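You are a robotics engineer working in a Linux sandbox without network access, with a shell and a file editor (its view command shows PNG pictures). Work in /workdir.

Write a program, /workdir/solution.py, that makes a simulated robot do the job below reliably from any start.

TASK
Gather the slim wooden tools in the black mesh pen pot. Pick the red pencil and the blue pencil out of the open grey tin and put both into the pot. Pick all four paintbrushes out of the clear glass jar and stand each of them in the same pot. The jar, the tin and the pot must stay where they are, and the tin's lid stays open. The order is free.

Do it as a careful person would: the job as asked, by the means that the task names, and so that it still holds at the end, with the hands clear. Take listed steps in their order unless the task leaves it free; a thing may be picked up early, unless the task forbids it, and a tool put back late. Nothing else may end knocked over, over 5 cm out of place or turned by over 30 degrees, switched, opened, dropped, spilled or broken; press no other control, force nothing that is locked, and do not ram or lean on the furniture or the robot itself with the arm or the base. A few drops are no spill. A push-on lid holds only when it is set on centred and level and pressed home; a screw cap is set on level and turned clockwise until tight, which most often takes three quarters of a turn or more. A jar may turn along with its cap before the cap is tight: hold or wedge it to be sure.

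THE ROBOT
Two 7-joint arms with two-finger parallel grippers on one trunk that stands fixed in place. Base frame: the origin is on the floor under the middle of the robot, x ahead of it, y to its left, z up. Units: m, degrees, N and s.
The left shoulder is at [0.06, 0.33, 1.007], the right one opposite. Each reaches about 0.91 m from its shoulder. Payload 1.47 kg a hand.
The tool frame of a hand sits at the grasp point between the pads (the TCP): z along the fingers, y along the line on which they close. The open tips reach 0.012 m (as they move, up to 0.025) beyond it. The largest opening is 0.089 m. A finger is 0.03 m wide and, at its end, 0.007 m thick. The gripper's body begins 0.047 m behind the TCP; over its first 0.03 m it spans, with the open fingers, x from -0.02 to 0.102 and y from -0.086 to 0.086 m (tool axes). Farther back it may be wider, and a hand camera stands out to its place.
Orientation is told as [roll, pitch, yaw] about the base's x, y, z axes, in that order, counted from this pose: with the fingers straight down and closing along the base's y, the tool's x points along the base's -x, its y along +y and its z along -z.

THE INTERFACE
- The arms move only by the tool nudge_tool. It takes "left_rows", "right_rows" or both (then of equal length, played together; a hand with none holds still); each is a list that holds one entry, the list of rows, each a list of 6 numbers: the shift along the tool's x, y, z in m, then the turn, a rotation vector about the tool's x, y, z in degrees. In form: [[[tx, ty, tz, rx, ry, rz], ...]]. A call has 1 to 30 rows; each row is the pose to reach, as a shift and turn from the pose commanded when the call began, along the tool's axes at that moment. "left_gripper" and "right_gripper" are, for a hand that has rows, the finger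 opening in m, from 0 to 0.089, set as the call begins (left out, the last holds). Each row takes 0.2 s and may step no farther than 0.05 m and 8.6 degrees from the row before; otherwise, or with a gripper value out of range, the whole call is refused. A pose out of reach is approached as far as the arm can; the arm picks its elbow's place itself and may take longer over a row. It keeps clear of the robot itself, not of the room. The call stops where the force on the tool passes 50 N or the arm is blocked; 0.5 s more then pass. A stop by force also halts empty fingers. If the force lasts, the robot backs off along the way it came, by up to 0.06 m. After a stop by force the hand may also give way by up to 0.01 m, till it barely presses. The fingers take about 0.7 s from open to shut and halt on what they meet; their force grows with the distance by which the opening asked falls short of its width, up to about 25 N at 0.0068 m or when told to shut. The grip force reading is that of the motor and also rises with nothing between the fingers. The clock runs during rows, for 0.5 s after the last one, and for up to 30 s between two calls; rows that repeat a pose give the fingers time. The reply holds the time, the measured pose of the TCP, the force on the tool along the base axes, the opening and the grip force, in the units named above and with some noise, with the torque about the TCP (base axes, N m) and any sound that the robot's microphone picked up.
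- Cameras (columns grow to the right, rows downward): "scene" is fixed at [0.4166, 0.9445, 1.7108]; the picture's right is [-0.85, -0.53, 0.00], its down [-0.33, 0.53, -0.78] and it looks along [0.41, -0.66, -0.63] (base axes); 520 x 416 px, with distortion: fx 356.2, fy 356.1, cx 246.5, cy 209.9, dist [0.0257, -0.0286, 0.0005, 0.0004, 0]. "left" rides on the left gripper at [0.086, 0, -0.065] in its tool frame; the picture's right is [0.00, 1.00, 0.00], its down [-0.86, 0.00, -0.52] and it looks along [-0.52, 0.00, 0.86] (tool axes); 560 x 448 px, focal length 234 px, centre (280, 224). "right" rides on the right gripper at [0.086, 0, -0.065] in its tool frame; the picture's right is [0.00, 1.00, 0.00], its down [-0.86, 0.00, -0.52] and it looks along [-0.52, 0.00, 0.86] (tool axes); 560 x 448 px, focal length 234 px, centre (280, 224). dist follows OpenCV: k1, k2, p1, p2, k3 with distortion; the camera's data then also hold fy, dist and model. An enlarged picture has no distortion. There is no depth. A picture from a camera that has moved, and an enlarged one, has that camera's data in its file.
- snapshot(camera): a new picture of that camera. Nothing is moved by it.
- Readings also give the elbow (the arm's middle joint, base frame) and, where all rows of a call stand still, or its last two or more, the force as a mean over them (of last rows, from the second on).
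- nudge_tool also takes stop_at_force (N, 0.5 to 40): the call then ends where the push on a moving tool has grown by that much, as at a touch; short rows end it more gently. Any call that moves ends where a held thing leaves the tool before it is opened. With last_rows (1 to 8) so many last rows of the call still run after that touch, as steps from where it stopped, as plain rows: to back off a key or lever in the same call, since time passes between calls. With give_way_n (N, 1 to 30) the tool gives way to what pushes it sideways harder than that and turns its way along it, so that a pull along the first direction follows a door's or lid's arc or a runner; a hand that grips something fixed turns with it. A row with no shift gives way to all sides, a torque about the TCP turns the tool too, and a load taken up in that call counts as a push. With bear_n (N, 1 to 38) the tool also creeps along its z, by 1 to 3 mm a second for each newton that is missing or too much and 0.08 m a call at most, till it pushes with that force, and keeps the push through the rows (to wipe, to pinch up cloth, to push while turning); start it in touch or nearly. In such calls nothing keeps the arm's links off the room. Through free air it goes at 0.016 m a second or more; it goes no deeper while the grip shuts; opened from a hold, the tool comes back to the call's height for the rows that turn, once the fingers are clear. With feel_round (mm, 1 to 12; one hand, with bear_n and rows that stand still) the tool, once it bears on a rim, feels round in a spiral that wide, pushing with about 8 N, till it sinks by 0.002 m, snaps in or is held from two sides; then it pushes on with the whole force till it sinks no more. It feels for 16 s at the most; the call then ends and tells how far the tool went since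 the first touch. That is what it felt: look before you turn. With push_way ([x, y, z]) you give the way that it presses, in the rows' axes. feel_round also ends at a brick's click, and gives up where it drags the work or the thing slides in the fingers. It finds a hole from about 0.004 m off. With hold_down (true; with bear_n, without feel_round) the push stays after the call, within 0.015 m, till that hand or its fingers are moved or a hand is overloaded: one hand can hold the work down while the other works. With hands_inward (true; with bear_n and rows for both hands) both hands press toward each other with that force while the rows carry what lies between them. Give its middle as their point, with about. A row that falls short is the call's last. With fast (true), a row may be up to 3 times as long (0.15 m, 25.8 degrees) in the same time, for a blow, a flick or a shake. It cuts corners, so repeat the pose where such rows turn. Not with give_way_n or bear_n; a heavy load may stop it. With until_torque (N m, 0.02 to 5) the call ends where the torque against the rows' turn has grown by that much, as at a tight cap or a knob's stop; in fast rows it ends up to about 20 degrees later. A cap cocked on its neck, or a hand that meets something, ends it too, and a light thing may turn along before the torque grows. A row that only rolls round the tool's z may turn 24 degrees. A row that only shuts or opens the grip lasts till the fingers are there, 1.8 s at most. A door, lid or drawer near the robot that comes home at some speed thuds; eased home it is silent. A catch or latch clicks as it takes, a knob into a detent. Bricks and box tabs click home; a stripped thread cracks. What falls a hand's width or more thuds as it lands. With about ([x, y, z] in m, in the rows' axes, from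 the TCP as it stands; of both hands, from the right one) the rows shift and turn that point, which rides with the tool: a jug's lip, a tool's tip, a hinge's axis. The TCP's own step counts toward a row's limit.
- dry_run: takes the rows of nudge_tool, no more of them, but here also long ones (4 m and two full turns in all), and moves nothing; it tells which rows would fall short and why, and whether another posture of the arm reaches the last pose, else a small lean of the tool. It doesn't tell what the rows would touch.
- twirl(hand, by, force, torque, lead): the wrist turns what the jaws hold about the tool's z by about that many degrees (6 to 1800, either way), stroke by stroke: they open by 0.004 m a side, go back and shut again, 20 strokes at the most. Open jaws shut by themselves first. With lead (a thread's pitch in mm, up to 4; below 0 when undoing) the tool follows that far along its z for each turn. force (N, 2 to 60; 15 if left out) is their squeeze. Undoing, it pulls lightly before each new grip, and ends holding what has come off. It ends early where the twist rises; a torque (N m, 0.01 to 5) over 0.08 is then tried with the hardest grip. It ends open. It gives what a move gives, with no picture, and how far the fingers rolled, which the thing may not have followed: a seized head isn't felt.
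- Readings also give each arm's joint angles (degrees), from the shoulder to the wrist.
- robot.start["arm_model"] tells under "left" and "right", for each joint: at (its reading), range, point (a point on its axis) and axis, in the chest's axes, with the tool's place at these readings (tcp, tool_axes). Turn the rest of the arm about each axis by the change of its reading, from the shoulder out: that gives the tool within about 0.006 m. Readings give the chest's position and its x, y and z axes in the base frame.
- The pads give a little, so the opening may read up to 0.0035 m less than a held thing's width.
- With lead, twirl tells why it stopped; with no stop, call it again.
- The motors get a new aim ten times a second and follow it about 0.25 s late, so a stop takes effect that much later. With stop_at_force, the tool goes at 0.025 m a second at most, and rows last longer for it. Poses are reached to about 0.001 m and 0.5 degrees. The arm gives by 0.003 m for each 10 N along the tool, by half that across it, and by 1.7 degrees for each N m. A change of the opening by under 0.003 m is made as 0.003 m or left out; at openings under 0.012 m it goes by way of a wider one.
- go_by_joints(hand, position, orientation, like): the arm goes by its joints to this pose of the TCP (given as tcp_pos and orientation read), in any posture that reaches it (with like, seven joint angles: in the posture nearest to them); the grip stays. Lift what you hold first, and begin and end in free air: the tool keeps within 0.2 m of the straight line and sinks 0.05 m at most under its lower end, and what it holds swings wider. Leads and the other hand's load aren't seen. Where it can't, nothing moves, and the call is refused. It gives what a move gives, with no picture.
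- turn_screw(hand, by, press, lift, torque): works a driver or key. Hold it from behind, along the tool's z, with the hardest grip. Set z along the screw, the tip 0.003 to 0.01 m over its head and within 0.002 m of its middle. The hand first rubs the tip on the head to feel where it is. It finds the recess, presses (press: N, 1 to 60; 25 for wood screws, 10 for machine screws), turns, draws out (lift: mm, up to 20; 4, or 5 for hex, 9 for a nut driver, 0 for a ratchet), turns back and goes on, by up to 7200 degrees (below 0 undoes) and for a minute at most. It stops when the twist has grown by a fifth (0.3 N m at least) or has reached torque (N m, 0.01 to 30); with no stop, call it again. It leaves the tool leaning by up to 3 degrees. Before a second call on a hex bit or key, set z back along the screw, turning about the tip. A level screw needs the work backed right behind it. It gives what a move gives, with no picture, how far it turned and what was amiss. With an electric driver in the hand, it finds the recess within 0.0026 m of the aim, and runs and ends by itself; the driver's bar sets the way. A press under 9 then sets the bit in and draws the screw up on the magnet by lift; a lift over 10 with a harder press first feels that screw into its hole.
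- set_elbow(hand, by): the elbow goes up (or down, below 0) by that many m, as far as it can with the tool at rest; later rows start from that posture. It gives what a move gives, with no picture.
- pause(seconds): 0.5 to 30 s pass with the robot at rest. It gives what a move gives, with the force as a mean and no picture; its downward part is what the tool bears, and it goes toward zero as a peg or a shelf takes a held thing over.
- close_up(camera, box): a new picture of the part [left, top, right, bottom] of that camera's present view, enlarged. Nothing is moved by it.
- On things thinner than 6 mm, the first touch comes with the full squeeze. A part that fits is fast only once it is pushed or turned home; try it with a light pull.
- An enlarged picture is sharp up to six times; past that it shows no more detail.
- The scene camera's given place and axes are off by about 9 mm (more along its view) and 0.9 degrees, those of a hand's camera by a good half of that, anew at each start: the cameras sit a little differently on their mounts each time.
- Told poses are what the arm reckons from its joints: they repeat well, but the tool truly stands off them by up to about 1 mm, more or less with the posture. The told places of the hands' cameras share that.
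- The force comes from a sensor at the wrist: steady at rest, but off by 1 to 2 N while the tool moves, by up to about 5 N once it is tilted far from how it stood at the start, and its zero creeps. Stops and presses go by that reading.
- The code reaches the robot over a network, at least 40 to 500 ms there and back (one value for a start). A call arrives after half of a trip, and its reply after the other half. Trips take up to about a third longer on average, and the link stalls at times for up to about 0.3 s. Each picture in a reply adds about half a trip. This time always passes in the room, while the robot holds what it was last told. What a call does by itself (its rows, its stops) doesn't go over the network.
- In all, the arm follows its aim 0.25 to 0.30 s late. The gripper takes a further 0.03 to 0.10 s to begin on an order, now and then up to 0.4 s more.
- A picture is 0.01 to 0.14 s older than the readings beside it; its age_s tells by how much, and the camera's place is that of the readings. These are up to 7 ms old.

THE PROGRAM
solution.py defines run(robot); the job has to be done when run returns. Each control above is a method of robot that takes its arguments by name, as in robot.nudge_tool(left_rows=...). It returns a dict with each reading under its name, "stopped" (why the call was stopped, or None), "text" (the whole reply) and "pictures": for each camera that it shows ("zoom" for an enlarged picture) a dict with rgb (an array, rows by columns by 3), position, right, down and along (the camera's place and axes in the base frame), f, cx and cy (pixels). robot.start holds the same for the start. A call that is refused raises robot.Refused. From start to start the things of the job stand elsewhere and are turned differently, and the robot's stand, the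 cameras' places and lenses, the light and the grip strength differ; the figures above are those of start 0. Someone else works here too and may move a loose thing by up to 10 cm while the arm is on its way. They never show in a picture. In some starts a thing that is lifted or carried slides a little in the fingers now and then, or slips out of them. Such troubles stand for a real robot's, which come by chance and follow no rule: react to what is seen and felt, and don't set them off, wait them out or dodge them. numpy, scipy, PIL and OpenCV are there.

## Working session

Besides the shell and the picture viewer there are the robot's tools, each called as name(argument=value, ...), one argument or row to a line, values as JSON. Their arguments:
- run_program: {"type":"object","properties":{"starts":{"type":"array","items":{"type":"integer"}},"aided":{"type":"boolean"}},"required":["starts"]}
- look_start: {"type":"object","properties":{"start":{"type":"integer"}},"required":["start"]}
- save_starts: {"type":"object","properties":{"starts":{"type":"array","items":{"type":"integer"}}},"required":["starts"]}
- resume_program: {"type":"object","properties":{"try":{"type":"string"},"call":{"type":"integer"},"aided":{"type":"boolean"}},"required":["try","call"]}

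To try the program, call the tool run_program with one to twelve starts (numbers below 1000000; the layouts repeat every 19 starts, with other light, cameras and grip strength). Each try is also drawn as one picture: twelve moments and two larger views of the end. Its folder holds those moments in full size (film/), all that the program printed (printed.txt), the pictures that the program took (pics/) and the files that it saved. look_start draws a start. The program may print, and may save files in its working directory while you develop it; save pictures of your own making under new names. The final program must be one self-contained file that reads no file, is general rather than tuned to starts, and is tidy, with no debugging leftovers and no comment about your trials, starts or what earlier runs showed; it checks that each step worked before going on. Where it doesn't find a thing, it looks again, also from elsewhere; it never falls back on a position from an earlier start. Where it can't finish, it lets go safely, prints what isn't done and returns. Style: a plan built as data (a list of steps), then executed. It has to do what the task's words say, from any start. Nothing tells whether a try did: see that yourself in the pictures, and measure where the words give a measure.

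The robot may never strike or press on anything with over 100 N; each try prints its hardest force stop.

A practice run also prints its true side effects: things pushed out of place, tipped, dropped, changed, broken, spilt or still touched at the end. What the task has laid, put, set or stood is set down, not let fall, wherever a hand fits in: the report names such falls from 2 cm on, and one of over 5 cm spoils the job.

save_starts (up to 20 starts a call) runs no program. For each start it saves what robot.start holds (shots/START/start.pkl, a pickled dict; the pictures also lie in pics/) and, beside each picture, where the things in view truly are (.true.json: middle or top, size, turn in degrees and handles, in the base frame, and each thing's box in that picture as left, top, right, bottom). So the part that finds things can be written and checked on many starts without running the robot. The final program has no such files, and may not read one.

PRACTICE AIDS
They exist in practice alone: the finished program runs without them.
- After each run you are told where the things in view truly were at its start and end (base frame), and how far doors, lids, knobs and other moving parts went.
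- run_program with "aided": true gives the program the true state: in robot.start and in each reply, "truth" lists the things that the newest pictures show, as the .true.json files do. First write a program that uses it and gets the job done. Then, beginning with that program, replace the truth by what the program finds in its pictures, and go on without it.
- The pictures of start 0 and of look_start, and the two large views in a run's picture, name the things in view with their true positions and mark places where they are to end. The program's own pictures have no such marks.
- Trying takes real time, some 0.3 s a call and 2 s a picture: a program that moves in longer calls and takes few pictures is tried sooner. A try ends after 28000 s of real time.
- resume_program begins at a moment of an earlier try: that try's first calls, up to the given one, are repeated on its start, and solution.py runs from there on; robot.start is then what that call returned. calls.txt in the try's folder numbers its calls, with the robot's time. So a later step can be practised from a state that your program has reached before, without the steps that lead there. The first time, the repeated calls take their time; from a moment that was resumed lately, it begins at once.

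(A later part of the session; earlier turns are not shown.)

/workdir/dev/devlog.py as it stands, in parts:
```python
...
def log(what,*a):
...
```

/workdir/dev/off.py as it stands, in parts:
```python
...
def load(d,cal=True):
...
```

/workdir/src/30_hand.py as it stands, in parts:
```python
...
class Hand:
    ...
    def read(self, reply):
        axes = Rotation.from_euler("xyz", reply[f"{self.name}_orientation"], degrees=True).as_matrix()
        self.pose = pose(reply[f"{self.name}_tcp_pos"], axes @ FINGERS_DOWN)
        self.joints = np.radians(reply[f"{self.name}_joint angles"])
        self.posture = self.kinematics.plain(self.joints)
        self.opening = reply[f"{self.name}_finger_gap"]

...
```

```bash
cd /workdir && awk '/fourth paintbrush/{f=1} f' runs/033_start86/log.txt | awk '/placing/{g=1} g' | sed -E 's/ (tin|lid|jar|pot)\[[^]]*\][0-9]*//g; s/ F \[[^]]*\] \[[^]]*\]//' | head -34 | tail -22| cut -c1-200; echo; awk '/fourth paintbrush/{f=1} f' runs/033_start86/log.txt | grep -E 'seen in pot|TROUBLE' | tail -8 | cut -c1-120; python3 - <<'E'
import glob,pickle,numpy as np
out=[]
for d in sorted(glob.glob('runs/0[23][0-9]_*')):
    try: t=open(d+'/log.txt').read(); m=pickle.load(open(d+'/meta.pkl','rb'))
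    except Exception: continue
    if 'FORCED' in t or int(d[5:8])<27: continue
    for e in m['events']:
        if e['what']!='load': continue
        k,c,foot,axis,sc=e['before']; L=.225 if k=='brush' else .173
        T=e['pose']; mid=T[:3,:3]@(foot+axis*L/2)+T[:3,3]; ax=T[:3,:3]@axis
        if mid[2]<1.025: continue
        tr=[np.array(x['centre']) for x in (m['pics'][e['pic']-1]['truth'] or []) if x['name'] in('art brush','pencil') and 'centre' in x]
        if not tr: continue
        p=min(tr,key=lambda p:np.linalg.norm(p-mid)); s=(p-mid)@ax
        out.append((round(s*1e3,1),round(1e3*np.linalg.norm(p-mid-s*ax),1),k,d[5:]))
out.sort(); print(len(out),out[:8],out[-4:]); print(sorted(out,key=lambda o:-o[1])[:6])
E
```

```text
      truth brush[898, 134, 804]72 brush[778, 122, 900]85 brush[778, 130, 897]75 brush[765, 153, 913]99 pencil[763, 135, 876]56 pencil[762, 143, 876]65
    play r t=1331.3 [774, 135, 969] miss 0.5 0.2 gap 0.0216  
    play r t=1335.6 [732, 58, 983] miss 0.4 0.1 gap 0.0216  
    play r t=1339.2 [710, -42, 1102] miss 1.4 0.3 gap 0.0216  
    play r t=1341.5 [628, -1, 1103] miss 0.8 0.3 gap 0.0216  
    play r t=1346.8 [620, 6, 1104] miss 0.9 0.1 gap 0.0216  
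  vessel pot_score [748, 133, 799] 0.38 pic 225
  seen in pot blue brush 0.90 foot[714, 117, 807] mid[775, 130, 901] lean 34 to 12
  seen in pot red brush 0.71 foot[725, 144, 795] mid[786, 158, 889] lean 34 to 13
  seen in pot red brush 0.96 foot[719, 146, 800] mid[775, 155, 897] lean 30 to 10
  seen in pot black brush 0.68 foot[718, 114, 802] mid[768, 125, 903] lean 27 to 13
  seen in pot blue pencil 0.79 foot[719, 121, 797] mid[764, 132, 870] lean 32 to 14
  seen in pot red pencil 0.96 foot[714, 132, 808] mid[756, 139, 884] lean 29 to 11
      truth brush[898, 134, 804]72 brush[777, 122, 899]87 brush[778, 130, 897]75 brush[773, 152, 899]119 pencil[763, 135, 876]56 pencil[762, 143, 876]65
  TROUBLE the result is not seen
    play l t=1355.3 [443, 431, 1162] miss 0.4 0.2 gap 0.0  
    play l t=1356.8 [420, 451, 1169] miss 1.3 0.1 gap 0.0  
    ELBOW 0.055
    play l t=1358.5 [420, 450, 1170] miss 0.4 0.1 gap 0.0  
    play r t=1363.7 [643, -75, 1142] miss 1.1 0.2 gap 0.0216  
    play r t=1365.3 [644, -90, 1152] miss 0.6 0.1 gap 0.0216  
    play l t=1368.9 [703, 303, 1104] miss 0.8 0.1 gap 0.0  

  seen in pot blue pencil 0.82 foot[705, 125, 815] mid[755, 136, 884] lean 36 to 12
  seen in pot red pencil 0.70 foot[718, 130, 794] mid[760, 140, 869] lean 31 to 14
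  TROUBLE there was no room to take the red brush
  seen in pot blue brush 0.86 foot[711, 118, 806] mid[774, 131, 898] lean 35 to 11
  seen in pot red brush 0.86 foot[711, 138, 805] mid[772, 151, 899] lean 34 to 13
  seen in pot blue brush 0.84 foot[715, 128, 809] mid[780, 134, 900] lean 35 to 5
  seen in pot black brush 0.82 foot[720, 115, 802] mid[778, 122, 898] lean 32 to 7
  seen in pot red pencil 0.89 foot[714, 131, 806] mid[754, 139, 882] lean 28 to 11
297 [(np.float64(-6.1), np.float64(19.1), 'brush', '030_start90'), (np.float64(-5.8), np.float64(0.3), 'brush', '028_start68'), (np.float64(-5.5), np.float64(3.5), 'brush', '027_start62'), (np.float64(-4.5), np.float64(1.3), 'pencil', '027_start66'), (np.float64(-4.4), np.float64(1.8), 'pencil', '030_start89'), (np.float64(-4.3), np.float64(0.9), 'brush', '032_start119'), (np.float64(-4.1), np.float64(0.3), 'brush', '030_start89'), (np.float64(-3.6), np.float64(1.5), 'brush', '030_start84')] [(np.float64(3.0), np.float64(1.7), 'brush', '027_start60'), (np.float64(3.1), np.float64(1.5), 'brush', '030_start85'), (np.float64(4.1), np.float64(2.6), 'brush', '032_start114'), (np.float64(31.7), np.float64(1.4), 'brush', '027_start57')]
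[(np.float64(-6.1), np.float64(19.1), 'brush', '030_start90'), (np.float64(1.6), np.float64(15.1), 'pencil', '028_start69'), (np.float64(-2.5), np.float64(7.4), 'pencil', '030_start98'), (np.float64(-2.8), np.float64(6.0), 'brush', '032_start102'), (np.float64(1.3), np.float64(5.8), 'brush', '027_start60'), (np.float64(0.1), np.float64(4.7), 'brush', '027_start65')]
```

```bash
cd /workdir && python3 - <<'E'
import glob,pickle,numpy as np,collections
C=collections.Counter()
for d in sorted(glob.glob('runs/0[23][0-9]_*')):
    if int(d[5:8])<28: continue
    try: m=pickle.load(open(d+'/meta.pkl','rb'))
    except Exception: continue
    for e in m['events']:
        if e['what']!='pot': continue
        T=m['pics'][e['pic']-1]['truth'] or []
        n=lambda name:sum(x['name']==name and 'centre' in x and np.hypot(*(np.array(x['centre'])-e['pot'])[:2])<.045 and .86<x['centre'][2]<.915 for x in T)
        F=[f for f in e['found'] if np.hypot(*(f[2]+f[3]*.06-e['pot'])[:2])<.045]
        tp,tb=n('pencil'),n('art brush')
        if tp+tb>=4: C[(tp,tb,sum(f[0]=='pencil' for f in F),sum(f[0]=='brush' for f in F))]+=1
for k in sorted(C): print('true %dp %db  seen %dp %db'%k,C[k])
E
for s in 87; do grep -vE '^\s+(play|ELBOW|truth|vessel|aim)|seen in (pot|jar|tin)' runs/033_start$s/log.txt | awk '/second paintbrush/{f=1} f' | sed -E 's/q=\[[^]]*\]//; s/\(real.*//' | cut -c1-170 ; done
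```

```text
true 1p 3b  seen 1p 3b 1
true 1p 4b  seen 1p 4b 1
true 2p 2b  seen 1p 2b 1
true 2p 2b  seen 1p 3b 2
true 2p 2b  seen 2p 2b 52
true 2p 2b  seen 2p 3b 1
true 2p 3b  seen 1p 3b 16
true 2p 3b  seen 1p 4b 4
true 2p 3b  seen 2p 2b 1
true 2p 3b  seen 2p 3b 62
true 2p 3b  seen 2p 4b 4
true 2p 4b  seen 2p 4b 43
== stand the second paintbrush in the pot 
  grasp right c=2.7 at [591, -244, 1005] head 75 down 33  | grip 180.0 slant 36.0 way 1 depth 5.7 | black brush 0.98 foot[586, -217, 815] mid[592, -224, 927] lean 5 to -5
  UNWOUND
  placing right c=1.9 at [590, 31, 989] head 33 down 59  | grip 180.0 slant 36.0 way 1 depth 5.7 | black brush 0.98 foot[532, 12, 808] mid[573, 27, 911] lean 23 to 20 
    TEXT heard: thud
  TROUBLE the right hand did not get there (stopped in row 20 (right hand): the held thing left the tool; the commanded pose is now the measured one)
  seen in around black pencil 0.46 foot[628, 28, 807] mid[702, 71, 803] lean 93 to 30
  seen in around black brush 1.03 foot[787, 121, 802] mid[690, 64, 804] lean 89 to -150
  grasp right c=5.4 at [602, -233, 998] head 91 down 10  | grip 180.0 slant 12.0 way -1 depth 1.7 | blue brush 0.95 foot[586, -205, 814] mid[596, -208, 926] lean 5 to -18
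  placing right c=3.4 at [579, 43, 985] head -22 down 30  | grip 180.0 slant 12.0 way -1 depth 1.7 | blue brush 0.95 foot[531, 12, 808] mid[573, 27, 911] lean 23 to 20 
  load grip 180.0 slant 14.9 way -1 depth 1.6 | blue brush 0.99 foot[562, 18, 949] mid[599, 35, 1054] lean 21 to 25 | pot [548, 37, 801] 0.55 pic 123
  load grip 181.3 slant 15.3 way -1 depth 2.7 | blue brush 1.00 foot[550, 17, 912] mid[590, 32, 1016] lean 23 to 21 | pot [548, 37, 801] 0.53 pic 125
FORCED SLIP blue brush 1.00 foot[539, 14, 839] mid[580, 29, 943] lean 23 to 20
  TROUBLE the blue brush slipped out
  seen in around black pencil 0.54 foot[791, 123, 800] mid[716, 79, 803] lean 88 to -150
  seen in around black brush 1.02 foot[787, 121, 801] mid[690, 64, 804] lean 88 to -150
== stand the third paintbrush in the pot 
  grasp right c=1.2 at [589, -205, 992] head 47 down 46  | grip 168.0 slant 36.0 way 1 depth 5.7 | red brush 1.20 foot[566, -202, 814] mid[588, -197, 924] lean 11 to 13 
  placing right c=2.6 at [578, 23, 981] head 14 down 56  | grip 168.0 slant 36.0 way 1 depth 5.7 | red brush 1.20 foot[532, 12, 808] mid[570, 21, 913] lean 20 to 14 
FORCED SLIP red brush 1.20 foot[553, 3, 936] mid[592, 14, 1041] lean 21 to 16
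    TEXT heard: thud, thud
  TROUBLE the right hand did not get there (slipped)
  seen in around red pencil 0.91 foot[821, 89, 808] mid[767, 22, 805] lean 92 to -129
  seen in around red brush 1.13 foot[717, -39, 804] mid[789, 47, 806] lean 89 to 50
  seen in around black pencil 0.50 foot[790, 123, 800] mid[716, 79, 803] lean 88 to -150
  seen in around black brush 1.00 foot[787, 121, 802] mid[690, 64, 804] lean 89 to -150
  grasp left c=6.5 at [704, 72, 826] head -150 down 89  | grip 96.8 slant 0.0 way -1 depth 4.4 | black brush 1.00 foot[787, 121, 802] mid[690, 64, 804] lean 89 to -150 
FORCED SLIP black brush 1.00 foot[679, 52, 1048] mid[658, -57, 1059] lean 84 to -101
    TEXT heard: thud
  TROUBLE the left hand did not get there (slipped)
  seen in around red pencil 0.98 foot[719, -34, 809] mid[774, 32, 809] lean 90 to 50
  seen in around red brush 1.18 foot[717, -38, 809] mid[790, 48, 804] lean 92 to 50
  seen in around black pencil 0.63 foot[687, 51, 800] mid[670, -34, 805] lean 86 to -101
  seen in around black brush 0.93 foot[685, 55, 805] mid[666, -56, 806] lean 90 to -100
  grasp right c=3.8 at [657, -111, 826] head -100 down 90  | grip 168.0 slant 0.0 way -1 depth 4.4 | black brush 0.93 foot[685, 55, 805] mid[666, -56, 806] lean 90 to -10
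  placing right c=4.7 at [569, 27, 972] head -2 down 20  | grip 168.0 slant 0.0 way -1 depth 4.4 | black brush 0.93 foot[532, 12, 808] mid[570, 22, 913] lean 20 to 14 
  load grip 168.0 slant 0.8 way -1 depth 6.6 | black brush 1.10 foot[551, 18, 951] mid[588, 27, 1057] lean 20 to 15 | pot [547, 36, 801] 0.51 pic 206
  load grip 168.0 slant 0.8 way -1 depth 6.3 | black brush 1.18 foot[548, 13, 913] mid[585, 23, 1018] lean 20 to 15 | pot [548, 37, 801] 0.48 pic 208
  load grip 168.0 slant 0.6 way -1 depth 6.8 | black brush 1.02 foot[532, 12, 808] mid[570, 21, 913] lean 20 to 13 | pot [548, 37, 801] 0.34 pic 210
== stand the fourth paintbrush in the pot 
  seen in around red pencil 0.98 foot[720, -36, 801] mid[775, 30, 804] lean 88 to 50
  seen in around red brush 1.13 foot[717, -39, 804] mid[789, 47, 805] lean 90 to 50
  grasp right c=7.8 at [741, -11, 828] head 50 down 78  | grip 42.3 slant -12.0 way 1 depth 1.1 | red brush 1.13 foot[717, -39, 804] mid[789, 47, 805] lean 90 to 50 
  TROUBLE the fingers did not close on the red brush alone
  seen in around red pencil 0.98 foot[720, -35, 801] mid[776, 31, 804] lean 88 to 50
  seen in around red brush 1.13 foot[716, -40, 803] mid[788, 47, 806] lean 88 to 50
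  grasp right c=7.5 at [749, -1, 829] head 50 down 76  | grip 55.9 slant -12.0 way 1 depth 1.1 | red brush 1.13 foot[716, -40, 803] mid[788, 47, 806] lean 88 to 50 
  TROUBLE there was no room to take the red brush
  seen in around red pencil 0.87 foot[620, 0, 807] mid[621, -87, 804] lean 92 to -89
  seen in around red brush 1.09 foot[622, -165, 803] mid[621, -52, 805] lean 89 to 90
  grasp right c=6.4 at [621, -15, 829] head 90 down 77  | grip 155.0 slant -12.0 way -1 depth 1.1 | red brush 1.09 foot[622, -165, 803] mid[621, -52, 805] lean 89 to 90 
  placing right c=6.0 at [557, 27, 957] head -0 down 3  | grip 155.0 slant -12.0 way -1 depth 1.1 | red brush 1.09 foot[539, 9, 808] mid[569, 22, 915] lean 17 to 23 
  TROUBLE there is no clear way for the right hand
  placing right c=9.9 at [563, 35, 955] head -1 down 6  | grip 155.0 slant -12.0 way -1 depth 1.1 | red brush 1.09 foot[540, 9, 808] mid[574, 28, 913] lean 20 to 29 
  TROUBLE there is no clear way for the right hand
  placing right c=9.0 at [562, 35, 955] head -1 down 6  | grip 155.0 slant -12.0 way -1 depth 1.1 | red brush 1.09 foot[538, 9, 808] mid[572, 28, 913] lean 20 to 29 
  TROUBLE there is no clear way for the right hand
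  seen in around red pencil 0.91 foot[623, -161, 801] mid[621, -75, 807] lean 86 to 91
  seen in around red brush 1.09 foot[621, -164, 806] mid[622, -52, 806] lean 90 to 90
  grasp right c=8.4 at [622, -15, 828] head 90 down 78  | grip 155.0 slant -12.0 way -1 depth 1.1 | red brush 1.09 foot[621, -164, 806] mid[622, -52, 806] lean 90 to 90 
  placing right c=6.8 at [554, 25, 957] head -15 down 4  | grip 155.0 slant -12.0 way -1 depth 1.1 | red brush 1.09 foot[532, 12, 808] mid[564, 17, 915] lean 17 to 8 
  load grip 154.6 slant -10.8 way -1 depth 3.2 | red brush 1.19 foot[551, 15, 951] mid[581, 21, 1060] lean 16 to 10 | pot [548, 37, 801] 0.47 pic 286
  load grip 154.6 slant -10.7 way -1 depth 3.4 | red brush 1.21 foot[545, 13, 913] mid[578, 18, 1021] lean 17 to 9 | pot [548, 37, 801] 0.48 pic 288
  load grip 154.2 slant -11.3 way -1 depth 3.4 | red brush 0.80 foot[532, 12, 808] mid[565, 16, 916] lean 17 to 8 | pot [548, 37, 801] 0.27 pic 290
== take the hands away 
end real 2813 s
```

```bash
cd /workdir && ls && ls src dev && cat src/70_job.py
```

```text
__pycache__
dev
pics
runs
shots
solution.py
src
start0
dev:
b.sh
base.py
bench.py
build.sh
collect.py
devlog.py
devtail.py
ed.py
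fs.pkl
fs.txt
geom.py
lg.sh
m.png
mkplans.py
montage.py
off.py
plans.pkl
rk.sh
rl.py
scenes0.png
scenes1.png
short.py
show.py
sl.sh
slides.py
sol_030.py
sol_031_final.py
sum.sh
t_cal.py
t_drop.py
t_f.py
t_fh.py
t_fs.py
t_g.py
t_jar.py
t_kin.py
t_ld.py
t_nr.py
t_p.py
t_path.py
t_pf.py
t_pot.py
t_rake.py
t_s.py
t_s2.py
t_sl.py
t_st.py
t_tin.py
t_up.py
t_v.py
twin.py
unused.py
v0.py
x_rake.py
x_slip.py
x_tw.py
x_tw2.py
xbuild.sh

src:
00_head.py
10_geometry.py
20_world.py
30_hand.py
40_picture.py
50_find.py
55_sticks.py
60_choose.py
70_job.py
# ---------------------------------------------------------------- the job

HIGHEST_TABLE = 0.82
SURVEY = [(0.52, 0.20, 0, 0, 150), (0.60, 0.16, 0, 0, 90), (0.62, 0.24, 0, 25, 0),   # x, y, heading, tilt, spin
          (0.58, 0.20, 0, 0, -90), (0.50, 0.27, -80, 40, 0)]
RIM_CLEAR_ENOUGH, TIN_CLEAR_ENOUGH = 0.2, 0.5
LIES_FLAT = 0.6   # a pencil that fits the tin's floor worse than this leans on something
ELSEWHERE = np.array([[0.03, 0.0, 0], [0.03, -0.24, 0], [0.22, -0.10, 0],   # where to search, from a tool's vessel:
                      [0.03, -0.52, 0], [0.22, -0.38, 0], [0.08, 0.22, 0]])   # ahead, outward, up
AWKWARD = 10   # the cost of a grasp from which on more room is made for it first
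TRIES = 16


def outline(base, radius, height):
    return np.vstack([ring(base, radius / 2, 8), ring(base + UP * height, radius, 8)])


def sorts(*kinds):
    return [(kind, colour) for kind in kinds for colour in kind.colours]


class Job:
    """The robot's two hands and what it knows of the table."""

    def __init__(self, robot):
        self.robot = robot
        self.hands = left, right = Hand(robot, "left"), Hand(robot, "right")
        left.other, right.other = right, left
        self.world = World(table=HIGHEST_TABLE)
        self.surveyed = False
        self.lost = []        # tools that are not accounted for, where they last were
        self.setbacks = 0     # in the present step
        self.tried = []       # the grasp poses of the present step
        self.failed_placings = 0   # with the present grip

    # ---- looking

    def nearer_hand(self, point):
        return min(self.hands, key=lambda hand: length(hand.kinematics.shoulder - point))

    def park(self, hand):
        if not hand.parked:
            hand.travel(self.world, hand.rest)

    def bring(self, hand, goal, *onward):
        """Takes a hand to the goal, and the other one away if it is in the way there or of the poses after it."""
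        poses = [goal, *onward]
        crowded = hand.room_from_other(poses, hand.kinematics.postures(poses)[0]).min() < MARGIN
        if crowded or not hand.try_travel(self.world, goal):
            self.park(hand.other)
            hand.travel(self.world, goal)

    def post(self, hand):
        """Has a hand watch the pot from the side, out of the other hand's way."""
        target = self.world.pot + UP * 0.15
        azimuth, sight = azimuth_of(target - lookout(hand, self.world)), target - hand.camera[:3, 3]
        in_line = hand.faces(target) and angle_between(sight * [1, 1, 0], level(azimuth)) < 18
        if hand.held or (in_line and 0.36 < length(sight) < 0.5):
            return
        if not hand.other.held:
            self.park(hand.other)
        if not hand.go_and_see(self.world, target, azimuth, 32, 0.40):
            raise Trouble(f"the {hand.name} hand finds no place to watch the pot from")

    def look(self, hand, target, points, elevation, sides):
        """Enlarged pictures of the points from several sides, and from other sides after each setback."""
        self.post(hand.other)
        bearing, pictures = azimuth_of(target - hand.kinematics.shoulder) + (0, 20, -20)[self.setbacks % 3], []
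        for side in sides:
            if hand.go_and_see(self.world, target, bearing - side * hand.side, elevation, 0.32):
                pictures.append(hand.picture(points))
        if len(pictures) < 2:
            raise Trouble(f"the {hand.name} hand finds no places to look from")
        return pictures + ([hand.other.picture(points)] if hand.other.faces(target) else [])

    def unexplained(self, pictures):
        """The pictures less what the tin hides and what the known tools account for."""
        log("looked", pictures)
        return [behind_tin(p.apart_from(*self.world.sticks), self.world.tin) for p in pictures]

    def not_there(self, name):
        self.surveyed = False
        return Trouble(f"the {name} is not where it was")

    def look_into(self, hand, name, score, radius):
        """Finds the pot or the jar anew: its base, and the pictures of it."""
        base = getattr(self.world, name)
        for _ in range(2):
            pictures = self.look(hand, base + UP * 0.14, outline(base, radius, TALLEST - 0.02), 45, (60, 15, -30))
            found, clarity = find_vessel(pictures, score, self.world.table, around(base, 0.11), 0.003)
            log("vessel", score, found, clarity)
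            if clarity < RIM_CLEAR_ENOUGH:
                raise self.not_there(name)
            base, moved = found, length(found - base)
            if moved < 0.035:
                break
        return base, pictures

    def look_at_pot(self, hand):
        base, pictures = self.look_into(hand, "pot", pot_score, 0.10)
        self.world = replace(self.world.without(*self.world.potted), pot=base)
        found = find_sticks(self.unexplained(pictures), column(base, 0.11, 0.03, 0.22), sorts(PENCIL, BRUSH), base[2])
        log("sticks", "pot", found)
        self.world = self.world.plus(*filter(self.world.in_pot, found))

    def look_at_jar(self):
        base, pictures = self.look_into(self.nearer_hand(self.world.jar), "jar", jar_score, 0.08)
        self.world = replace(self.world.without(*filter(self.world.in_jar, self.world.sticks)), jar=base)
        found = find_sticks(self.unexplained(pictures), column(base, 0.065, 0.02, 0.24), sorts(BRUSH), base[2])
        log("sticks", "jar", found)
        self.world = self.world.plus(*filter(self.world.in_jar, found))

    def look_at_tin(self):
        world, centre = self.world, self.world.tin[:3, 3]
        pictures = self.look(self.nearer_hand(centre), centre, outline(centre, 0.15, 0.06), 66, (65, -65))
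        tin, clarity = refine_tin(pictures, world.tin, 0.009)
        log("vessel", refine_tin, tin[:3, 3], clarity)
        if clarity < TIN_CLEAR_ENOUGH:
            raise self.not_there("tin")
        self.world = replace(world.without(*filter(world.in_tin, world.sticks)), tin=tin)
        floor = plan_grid(world.floor(centre) + PENCIL.radius, 0.001, around(centre, 0.11)).reshape(-1, 3)
        found = find_sticks(self.unexplained(pictures), floor, sorts(PENCIL), world.table, UP)
        log("sticks", "tin", found)
        self.world = self.world.plus(*[s for s in found if self.world.in_tin(s) and s.score > LIES_FLAT])

    def look_around(self, points, wanted):
        """Looks for loose tools that lie or lean anywhere among these points."""
        base = np.r_[points.mean(0)[:2], self.world.table]
        pictures = self.look(self.nearer_hand(base), base, points, 62, (60, 0, -60))
        space = column(base, length((points - base)[:, :2]).max(), 0.004, 0.14, 0.0025)
        found = find_sticks(self.unexplained(pictures), space, wanted, base[2])
        log("sticks", "around", found)
        return [s for s in found if not self.world.in_pot(s)]

    def search(self, kind, colours, place):
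        """Looks for a stray tool around a place: from afar for any painted shaft, then from close by for the tool."""
        shafts = [(PENCIL, colour) for colour in dict.fromkeys(colours)]
        for shaft in self.look_around(ring(np.r_[place[:2], self.world.table], 0.24, 8), shafts):
            for stick in self.look_around(shaft.at(np.array([-0.07, 0.24])), [(kind, shaft.colour)]):
                self.world = self.world.plus(stick)
                return

    def survey(self):
        """Finds the table and the three vessels, and what is in the jar and the pot."""
        pictures, elsewhere = [], 0.03 * (self.setbacks % 3)
        for hand in self.hands:
            self.park(hand.other)
            for x, y, heading, tilt, spin in SURVEY:
                spot = [x - elsewhere, (y + elsewhere) * hand.side, 1.16 + elsewhere]
                hand.travel(self.world, pointing(spot, heading * hand.side, tilt, spin * hand.side))
                pictures.append(hand.picture())
        table = calibrate(self.hands, pictures)
        for hand in self.hands:
            hand.cast = colour_cast([p for p in pictures if p.hand is hand], table)
        pot, pot_clarity = find_vessel(pictures, pot_score, table, BENCH, 0.005)
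        jar, jar_clarity = find_bunch(pictures, table)
        tin, tin_clarity = find_tin(pictures, table)
        log("survey", table, pot, pot_clarity, jar, jar_clarity, tin, tin_clarity)
        if pot_clarity < 0.1 or jar_clarity < 0.03 or tin_clarity < 0.25:
            raise Trouble("the pot, the jar and the tin are not all seen")
        self.world, self.surveyed = World(table, pot, jar, tin), True
        self.look_at_jar()
        self.look_at_pot(self.nearer_hand(pot))

    # ---- taking a tool

    def aim_at(self, grasp):
        """Makes sure by the hand's own picture that the stick has not been moved; returns the grasp, corrected."""
        world, hand, stick, sideways = self.world, grasp.hand, grasp.stick, grasp.pose[:3, 1]
        pictures = [behind_tin(hand.picture(stick.at(line(0, stick.kind.length, 0.05))), world.tin)]
        seen = align_stick(pictures, stick, 0.002, np.cross(sideways, stick.axis))
        grip = (grasp.pose[:3, 3] - stick.foot) @ stick.axis
        off = (seen.at(grip) - stick.at(grip)) @ sideways
        log("aim", seen, off, 0)
        if seen.score > 0.3 and abs(off) < 0.005:
            return replace(grasp, pose=shifted(grasp.pose, off * sideways))
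        if world.in_jar(stick):   # seen from its end a brush shows poorly, but the jar's rim then shows well
            base, clarity = find_vessel(pictures, jar_score, world.table, around(world.jar, 0.03), 0.002)
            log("vessel", jar_score, base, clarity)
            if clarity > RIM_CLEAR_ENOUGH and length(base - world.jar) < 0.006:
                return grasp
        raise Trouble(f"the {stick.name} has been moved")

    def roll(self, stick):
        """Rolls a lying stick away from what hems it in, if there is a way; tells whether there was."""
        rolling = best_rolling(self.hands, self.world, stick)
        if rolling is None:
            return False
        reach, stroke = rolling
        log("raking", reach)
        hand = reach.hand
        self.park(hand.other)
        hand.travel(self.world, reach.back(APPROACH))
        hand.way_back = hand.aim
        hand.set_opening(0.0)
        hand.go_straight(reach.back(0.006), 0.01, stop_at_force=6)
        log("stroke", mm(stroke))
        if hand.touch(reach.back(-0.004)):
            down = (-UP @ hand.aim[:3, :3]).tolist()
            hand.play(straight([hand.aim, shifted(hand.aim, stroke)], 0.001), bear_n=2.0, push_way=down)
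            hand.aim = hand.pose
        hand.way_back = shifted(hand.aim, -APPROACH * hand.aim[:3, 2])
        hand.back_out()
        return True

    def make_room(self, sticks, urgent):
        """Moves one of these sticks to where it is easier to take, if there is a way; tells whether there was."""
        if any(self.roll(stick) for stick in sticks):
            return True
        grasp = any_grasp(self.hands, self.world, sticks, self.tried) if urgent else None
        if grasp:
            self.take(grasp)
            self.lay_down(grasp.hand)
        return grasp is not None

    def take(self, grasp):
        """Grips a stick and draws it clear."""
        log("grasp", grasp)
        hand, stick, lift = grasp.hand, grasp.stick, way_out(self.world, grasp.stick)
        self.tried.append(grasp.pose)
        self.post(hand.other)
        self.bring(hand, grasp.back(grasp.approach), grasp.pose, shifted(grasp.pose, lift))
        self.aim_at(grasp)
        hand.way_back = hand.aim
        hand.go_straight(grasp.back(NEAR), opening=WIDE)
        grasp = self.aim_at(grasp)
        if lowest_point(grasp.pose[None])[0] < self.world.floor(grasp.pose[:3, 3]) + 0.001:
            hand.go_straight(grasp.back(0.005), 0.01, stop_at_force=6)
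            hand.touch(grasp.back(-0.005))
            hand.play([shifted(hand.aim, -0.0005 * UP)] * 2)
        else:
            hand.go_straight(grasp.pose, 0.01, stop_at_force=6)
        hand.set_opening(0.0)
        if not 1.1 * stick.kind.radius < hand.opening < 2.6 * stick.kind.radius:
            if hand.opening > EMPTY:
                hand.set_opening(max(WIDE, hand.opening + 0.006))
            raise Trouble(f"the fingers did not close on the {stick.name} alone")
        hand.held, self.world, self.failed_placings = grasp.held, self.world.without(stick), 0
        hand.way_back = shifted(hand.aim, lift)
        hand.go_straight(hand.way_back, 0.015)
        hand.way_back = None

    # ---- standing it in the pot

    def check_load(self, hand, slide):
        """Measures where the pot stands and how the held stick lies in the fingers."""
        world, load = self.world, hand.held.moved(hand.pose)
        points = np.vstack([outline(world.pot, 0.07, POT_HEIGHT), ring(load.top, 0.03, 4), ring(load.foot, 0.05, 4)])
        pictures = [behind_tin(eye.picture(points), world.tin) for eye in (hand.other, hand)]
        base, clarity = find_vessel(pictures, pot_score, world.table, around(world.pot, 0.11), 0.003)
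        world = world.with_pot_at(base)
        held = fit_in_hand(pictures[0], hand, slide, world.sticks)
        log("load", hand, held, base, clarity)
        if clarity < RIM_CLEAR_ENOUGH / 2 or held.score < CLEAR_ENOUGH:
            raise Trouble("the pot and the held tool are not both seen")
        self.world, hand.held = world, held

    def place(self, hand):
        """Lowers the held stick into the pot until it stands there, and lets go."""
        places = slots(self.world, hand.held)[6 * self.failed_placings:]
        planned = next(placings(hand, self.world, hand.held, places), None)
        if planned is None:
            raise Trouble(f"there is no way to stand the {hand.held.name} in the pot")
        log("placing", planned)
        pot = self.world.pot
        self.bring(hand, planned.over_rim(HOVER), planned.pose, planned.back(RETREAT))
        self.post(hand.other)
        hand.way_back = hand.aim
        stages = (0.05, lambda reach: reach.over_rim(0.012), 0.01), (0.015, lambda reach: reach.pose, 0.002)
        for slide, lower_to, row in stages:
            self.check_load(hand, slide)
            if length(self.world.pot - pot) > 0.012 or length(hand.held.foot - planned.held.foot) > 0.025:
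                raise Trouble("the pot or the held tool has moved")
            goal = lower_to(planned.corrected(hand.held, self.world.pot - pot))
            hand.play(straight([hand.aim, goal], row) + [goal], stop_at_force=4)
            if hand.opening < EMPTY:
                raise Trouble(f"the {hand.held.name} slipped out")
        self.check_load(hand, 0.0)
        stick = hand.held.moved(hand.pose)
        if not self.world.in_pot(stick) or stick.foot[2] > self.world.table + POT_FLOOR + 0.018:
            raise Trouble(f"the {stick.name} did not go down into the pot")
        before = len(self.world.potted)
        self.let_go(hand)
        self.look_at_pot(hand)
        if len(self.world.potted) > before:
            self.lost.pop(0)

    def lose(self, hand):
        """Notes where a stick left a hand."""
        self.lost, hand.held = [hand.held.moved(hand.pose)] + self.lost, None

    def let_go(self, hand):
        """Opens the fingers and draws them straight back."""
        self.lose(hand)
        hand.way_back = shifted(hand.aim, -RETREAT * hand.aim[:3, 2])
        hand.set_opening(LOOSE)
        hand.back_out()

    def lay_down(self, hand):
        """Lays the held stick on the free table, from where it can be taken anew; failing that, on what is under it."""
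        self.park(hand.other)
        goals = layings(hand, self.world)[:5]
        reached = (goal for goal in goals if hand.try_travel(self.world, shifted(goal, 0.05 * UP)))
        goal = next(reached, shifted(hand.aim, (self.world.table - hand.aim[2, 3]) * UP))
        hand.play(straight([hand.aim, goal], 0.005), stop_at_force=4)
        self.let_go(hand)

    # ---- the steps

    def take_stock(self, kind, expected):
        """Finds anew the tools of the kind that are not in the pot; this many are expected."""
        strays = list(filter(self.world.astray, self.world.outside(kind)))
        self.world, self.lost = self.world.without(*strays), strays + self.lost
        self.look_at_tin() if kind is PENCIL else self.look_at_jar()
        for stick in self.lost[:3]:
            if stick.kind is kind and len(self.world.outside(kind)) < expected:
                self.search(kind, [stick.colour], stick.middle)
        if self.world.missing(kind) and not self.world.outside(kind):
            home = self.world.tin[:3, 3] if kind is PENCIL else self.world.jar
            self.search(kind, kind.colours, home + ELSEWHERE[self.setbacks % len(ELSEWHERE)] * [1, np.sign(home[1]), 1])
        if not self.world.missing(kind):
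            self.lost = [stick for stick in self.lost if stick.kind is not kind]

    def fetch(self, sticks):
        """Takes the handiest of these sticks; returns the hand."""
        if not sticks:
            raise Trouble("it is not seen")
        grasp = best_grasp(self.hands, self.world, sticks, self.tried)
        made_room = (grasp is None or grasp.cost > AWKWARD) and self.make_room(sticks, grasp is None)
        if made_room or grasp is None:
            raise Trouble(f"there was no room to take the {sticks[0].name}")
        self.take(grasp)
        return grasp.hand

    def gather(self, kind, count):
        """Sees to it that this many tools of the kind stand in the pot."""
        hand = next((hand for hand in self.hands if hand.held), None)
        if hand and (self.failed_placings >= 3 or not self.surveyed):
            self.lay_down(hand)
            hand = None
        if not self.surveyed:
            self.survey()
        elif self.setbacks:
            self.look_at_pot(hand.other if hand else self.nearer_hand(self.world.pot))
        if not hand:
            self.take_stock(kind, kind.count - count + 1)
        if hand or not self.gathered(kind, count):
            self.place(hand or self.fetch(self.world.outside(kind)))

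    def withdraw(self):
        """Leaves both hands empty and clear of the things."""
        for hand in self.hands:
            if hand.held:
                self.lay_down(hand)
        for hand in self.hands[::(-1) ** self.setbacks]:
            self.park(hand)

    # ---- the checks

    def knows_the_table(self):
        return self.surveyed

    def gathered(self, kind, count):
        potted = sum(s.kind is kind for s in self.world.potted)
        return potted >= count and len(self.world.outside(kind)) <= kind.count - count

    def withdrawn(self):
        return all(hand.parked and not hand.held for hand in self.hands)

    # ---- doing a step

    def recover(self):
        """After a setback, brings the hands out into free air; a tool that is still held stays held."""
        self.setbacks += 1
        for hand in self.hands:
            if hand.held and hand.opening < EMPTY:
                self.lose(hand)
            self.failed_placings += bool(hand.held)
            hand.back_out()

    def attempt(self, step):
        """Tries a step until its check holds; tells whether it came to that."""
        log("step", step.title, self)
        self.setbacks, self.tried = 0, []
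        while self.setbacks < TRIES:
            try:
                step.action(self, *step.arguments)
                if step.check(self, *step.arguments):
                    return True
                raise Trouble("the result is not seen")
            except (Trouble, self.robot.Refused, ValueError) as trouble:
                log("TROUBLE", trouble)
                print(f"Setback in trying to {step.title}: {trouble}")
                self.recover()
        return False


@dataclass(frozen=True)
class Step:
    title: str
    action: Callable
    check: Callable
    arguments: tuple = ()


PLAN = [
    Step("find the pot, the jar and the tin", Job.survey, Job.knows_the_table),
    Step("put the first pencil into the pot", Job.gather, Job.gathered, (PENCIL, 1)),
    Step("put the second pencil into the pot", Job.gather, Job.gathered, (PENCIL, 2)),
    Step("stand the first paintbrush in the pot", Job.gather, Job.gathered, (BRUSH, 1)),
    Step("stand the second paintbrush in the pot", Job.gather, Job.gathered, (BRUSH, 2)),
    Step("stand the third paintbrush in the pot", Job.gather, Job.gathered, (BRUSH, 3)),
    Step("stand the fourth paintbrush in the pot", Job.gather, Job.gathered, (BRUSH, 4)),
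    Step("take the hands away", Job.withdraw, Job.withdrawn),
]


def run(robot):
    job = Job(robot)
    given_up = [step for step in PLAN if not job.attempt(step)]
    for step in given_up:
        if not step.check(job, *step.arguments):   # a later step may have made up for it
            print(f"Not done: {step.title}")
```

```bash
cd /workdir && cat dev/ed.py dev/build.sh && cat src/20_world.py && cat src/00_head.py
```

```text
def sub(f,a,b):
    f='/workdir/src/'+f if not f.startswith('dev') else '/workdir/'+f
    s=open(f).read(); assert s.count(a)==1,(f,s.count(a),a); open(f,'w').write(s.replace(a,b))
#!/bin/bash
# dev build (with logging) or "final" build
cd /workdir
join(){ for f in "$@"; do cat $f; printf '\n\n'; done; }
if [ "$1" = final ]; then
  join src/*.py | grep -vE '^\s*log\(' | python3 -c "
import sys,re
s=sys.stdin.read(); s=re.sub(r'\n{4,}','\n\n\n',s); print(s.rstrip())" > solution.py
else
  join src/00_head.py dev/devlog.py $(ls src/*.py | tail -n +2) dev/devtail.py > solution.py
fi
python3 -m py_compile solution.py && wc -l solution.py
# ---------------------------------------------------------------- the things and the room they take

POT_RADIUS, POT_HEIGHT, POT_FLOOR = 0.040, 0.098, 0.004
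JAR_RADIUS, JAR_HEIGHT = 0.032, 0.150
TIN_DEPTH, TIN_WIDTH, TIN_HEIGHT, TIN_FLOOR = 0.129, 0.189, 0.054, 0.002
LID_ANGLE, LID_DEPTH, LID_WIDTH, LID_THICKNESS = 105.0, 0.134, 0.193, 0.011
TALLEST = 0.250


@dataclass(frozen=True)
class Kind:
    """A sort of tool. Distances run from its foot, the end that goes down into the pot."""
    name: str
    count: int
    length: float
    radius: float
    profile: tuple   # distances, and the radii there
    paint: tuple     # where the painted shaft begins and ends
    mark: tuple      # the material that tells its ends apart, and where that begins and ends
    grips: tuple     # good places to hold it
    colours: tuple   # each as often as it may occur


PENCIL = Kind("pencil", 2, 0.173, 0.0038, profile=((0.0, 0.159, 0.173), (0.0038, 0.0038, 0.001)),
              paint=(0.023, 0.159), mark=("red", 0.0, 0.009), grips=(0.128, 0.116, 0.140), colours=("red", "blue"))
BRUSH = Kind("brush", 4, 0.225, 0.0044,
             profile=((0.0, 0.06, 0.14, 0.165, 0.225), (0.0013, 0.0033, 0.0044, 0.0035, 0.0025)),
             paint=(0.0, 0.165), mark=("bristle", 0.197, 0.221), grips=(0.168, 0.155, 0.180),
             colours=("red", "blue", "black") * 2)


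@dataclass(frozen=True, eq=False)
class Stick:
    kind: Kind
    colour: str
    foot: np.ndarray
    axis: np.ndarray
    score: float = 0.0

    def at(self, distance):
        return self.foot + np.multiply.outer(distance, self.axis)

    @property
    def top(self):
        return self.at(self.kind.length)

    @property
    def middle(self):
        return self.at(self.kind.length / 2)

    @property
    def name(self):
        return f"{self.colour} {self.kind.name}"

    def moved(self, T):
        return replace(self, foot=carry(T, self.foot), axis=T[:3, :3] @ self.axis)

    def balls(self):
        along = line(0.0, self.kind.length, 0.006)
        return np.column_stack([self.at(along), np.interp(along, *self.kind.profile)])

    def distance(self, points):
        """From the points to its surface."""
        along = np.clip((points - self.foot) @ self.axis, 0, self.kind.length)
        return length(points - self.at(along)) - np.interp(along, *self.kind.profile)

    def stands_in(self, base, radius, height):
        """Whether it reaches from low inside this vessel up through its mouth."""
        ends = sorted([self.foot, self.top], key=lambda end: end[2])
        low, way = ends[0] - base, unit(ends[1] - ends[0])
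        if way[2] < 0.5 or low[2] > height / 2:
            return False
        return max(length(low[:2]), length((low + way * (height - low[2]) / way[2])[:2])) < radius + 0.008


def balls(centres, radius):
    centres = np.reshape(centres, (-1, 3))
    return np.column_stack([centres, np.full(len(centres), radius)])


def lattice(xs, ys, zs):
    return np.stack(np.meshgrid(xs, ys, zs, indexing="ij"), -1)


def fingertip(opening):
    """How far the tips reach beyond the TCP; the fingers swing on parallel links."""
    return np.sqrt(0.055 ** 2 - (opening / 2 - 0.009) ** 2) - 0.030


def hand_balls(opening):
    """The gripper as balls in its tool frame."""
    y, z = opening / 2, fingertip(opening)
    knuckle = [[0, y + 0.014, z - 0.050], [0, y + 0.027, z - 0.062], [0, y + 0.045, z - 0.068], [0, 0.046, -0.075]]
    half = np.vstack([
        balls(lattice(np.linspace(-0.0125, 0.0125, 5), [y + 0.0035], z - np.linspace(0.0035, 0.0375, 7)), 0.0035),
        balls(lattice([-0.004, 0.004], [y + 0.0085], z - np.linspace(0.015, 0.040, 4)), 0.005),
        balls(lattice([-0.008, 0, 0.008], [y + 0.009], [z - 0.046, z - 0.060]), 0.007),
        *[balls(line(a, b, 0.007), 0.007) for a, b in zip(knuckle, knuckle[1:])],
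        balls(lattice([-0.011, 0.003, 0.017], [0.008, 0.025, 0.041], [-0.056]), 0.011),
        balls(lattice([0.002], [0.008, 0.027], [-0.075]), 0.027),
        balls(lattice([0.0], [0.018], [-0.100, -0.125]), 0.037),
        balls([0, 0.045, -0.163], 0.012)])
    middle = np.vstack([
        balls([[-0.042, 0, -0.090], [-0.042, 0, -0.107], [0.089, 0, -0.080]], 0.021),
        balls(line([0.035, 0, -0.120], [0.075, 0, -0.093], 0.016), 0.010),
        balls(line([0, 0, -0.160], [0, 0, -0.270], 0.03), 0.042)])
    return np.vstack([half, half * [1, -1, 1, 1], middle])


def placed(poses, shape):
    """The balls of a shape at each of the poses."""
    poses = np.asarray(poses)
    centres = shape[:, :3] @ poses[:, :3, :3].transpose(0, 2, 1) + poses[:, None, :3, 3]
    return np.concatenate([centres, np.broadcast_to(shape[:, 3:], centres.shape[:2] + (1,))], 2)


def arm_balls(kinematics, postures):
    """Upper arm, forearm and wrist as balls for each posture."""
    points = kinematics.forward(postures)[1]
    shoulder, elbow, wrist, flange = (points[:, None, i] for i in (0, 3, 4, 6))
    t = np.linspace(0, 1, 6)[:, None]
    centres = np.concatenate([shoulder + t * (elbow - shoulder), elbow + t * (wrist - elbow), (wrist + flange) / 2], 1)
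    radii = np.r_[np.full(7, 0.080), np.full(5, 0.065), 0.040]
    return np.concatenate([centres, np.broadcast_to(radii[:, None], centres.shape[:2] + (1,))], 2)


def box_distance(offsets, half):
    beyond = np.abs(offsets) - half
    return length(np.maximum(beyond, 0)) + np.minimum(beyond.max(-1), 0)


def tube_distance(points, base, radius, height, wall):
    out = length(points[..., :2] - base[:2]) - radius + wall / 2
    return box_distance(np.stack([out, points[..., 2] - base[2] - height / 2], -1), [wall / 2, height / 2])


def lid_pose(tin):
    """The middle of the lid's open side: z runs up the lid, x toward its back."""
    hinge = pose([TIN_DEPTH / 2, 0, TIN_HEIGHT], turn([0, 1, 0], LID_ANGLE - 90))
    return tin @ hinge @ pose([-0.0075, 0, LID_DEPTH / 2], np.eye(3))


def walls_distance(points, depth, width, height):
    """From points to a rectangle of thin walls that reach this far up and down from it."""
    outline = box_distance(points[..., :2], [depth / 2, width / 2])
    return box_distance(np.stack([outline, points[..., 2]], -1), [0.001, height])


def tin_distance(points, tin):
    on_lid = carry(np.linalg.inv(lid_pose(tin)), points)[..., ::-1] - LID_THICKNESS / 2 * UP
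    plate = box_distance(on_lid - LID_THICKNESS / 2 * UP, [LID_DEPTH / 2, LID_WIDTH / 2, 0.001])
    lips = walls_distance(on_lid, LID_DEPTH + 0.002, LID_WIDTH, LID_THICKNESS / 2)
    walls = walls_distance(carry(np.linalg.inv(tin), points), TIN_DEPTH + 0.003, TIN_WIDTH + 0.003, TIN_HEIGHT + 0.001)
    return np.minimum(walls, np.minimum(plate, lips))


@dataclass
class World:
    """What is known to stand on the table. The tin's x axis points to its hinge."""
    table: float = None
    pot: np.ndarray = None
    jar: np.ndarray = None
    tin: np.ndarray = None
    sticks: tuple = ()

    def room(self, shapes, table=True):
        """The least free distance around each set of balls."""
        points, gaps = shapes[..., :3], [np.ones(shapes.shape[:-1])]
        if table:
            gaps.append(points[..., 2] - self.table)
        if self.pot is not None:
            gaps.append(tube_distance(points, self.pot, POT_RADIUS, POT_HEIGHT, 0.003))
        if self.jar is not None:
            gaps.append(tube_distance(points, self.jar, JAR_RADIUS, JAR_HEIGHT, 0.003))
        if self.tin is not None:
            gaps.append(tin_distance(points, self.tin))
        gaps += [stick.distance(points) for stick in self.sticks]
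        return (np.min(gaps, 0) - shapes[..., 3]).min(-1)

    def near(self, point, reach):
        """The part of the world that comes within this reach of a point."""
        def within(**part):
            return World(**part).room(balls(point, 0.0), table=False) < reach
        vessels = {name: getattr(self, name) for name in ("pot", "jar", "tin") if within(**{name: getattr(self, name)})}
        return World(self.table, sticks=tuple(s for s in self.sticks if within(sticks=[s])), **vessels)

    def over_tin(self, point):
        return box_distance(carry(np.linalg.inv(self.tin), point)[:2], [TIN_DEPTH / 2, TIN_WIDTH / 2]) < 0

    def floor(self, point):
        """The height of what lies under a point."""
        return self.table + TIN_FLOOR * self.over_tin(point)

    def is_low(self, point):
        """Whether fingers have to go down to the floor to get round a stick at this point."""
        return point[2] - self.floor(point) < 0.009

    def in_tin(self, stick):
        ends = stick.at(np.array([0.006, stick.kind.length - 0.006]))
        return all(self.over_tin(end) and self.is_low(end) for end in ends)

    def in_pot(self, stick):
        return stick.stands_in(self.pot, POT_RADIUS, POT_HEIGHT)

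    def in_jar(self, stick):
        return stick.stands_in(self.jar, JAR_RADIUS, JAR_HEIGHT)

    def astray(self, stick):
        return not (self.in_pot(stick) or (self.in_tin(stick) if stick.kind is PENCIL else self.in_jar(stick)))

    def outside(self, kind):
        """The sticks of this kind that are not in the pot."""
        return [s for s in self.sticks if s.kind is kind and not self.in_pot(s)]

    def missing(self, kind):
        """Whether a tool of this kind may be unaccounted for; in a bunch, one kind can pass for the other."""
        return sum(s.kind is kind for s in self.sticks) < kind.count or len(self.sticks) < PENCIL.count + BRUSH.count

    def without(self, *gone):
        return replace(self, sticks=tuple(s for s in self.sticks if s not in gone))

    def plus(self, *new):
        return replace(self, sticks=self.sticks + new)

    @property
    def potted(self):
        return [s for s in self.sticks if self.in_pot(s)]

    def with_pot_at(self, base):
        """The pot takes along what stands in it."""
        shift = pose(base - self.pot, np.eye(3))
        return replace(self.without(*self.potted), pot=base).plus(*[s.moved(shift) for s in self.potted])
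"""Gathers the pencils from the tin and the paintbrushes from the jar in the pen pot."""

import contextlib
import copy
import itertools
from collections.abc import Callable
from dataclasses import dataclass, replace
from functools import cached_property

import cv2
import numpy as np
from scipy import ndimage, optimize
from scipy.spatial.transform import Rotation
```

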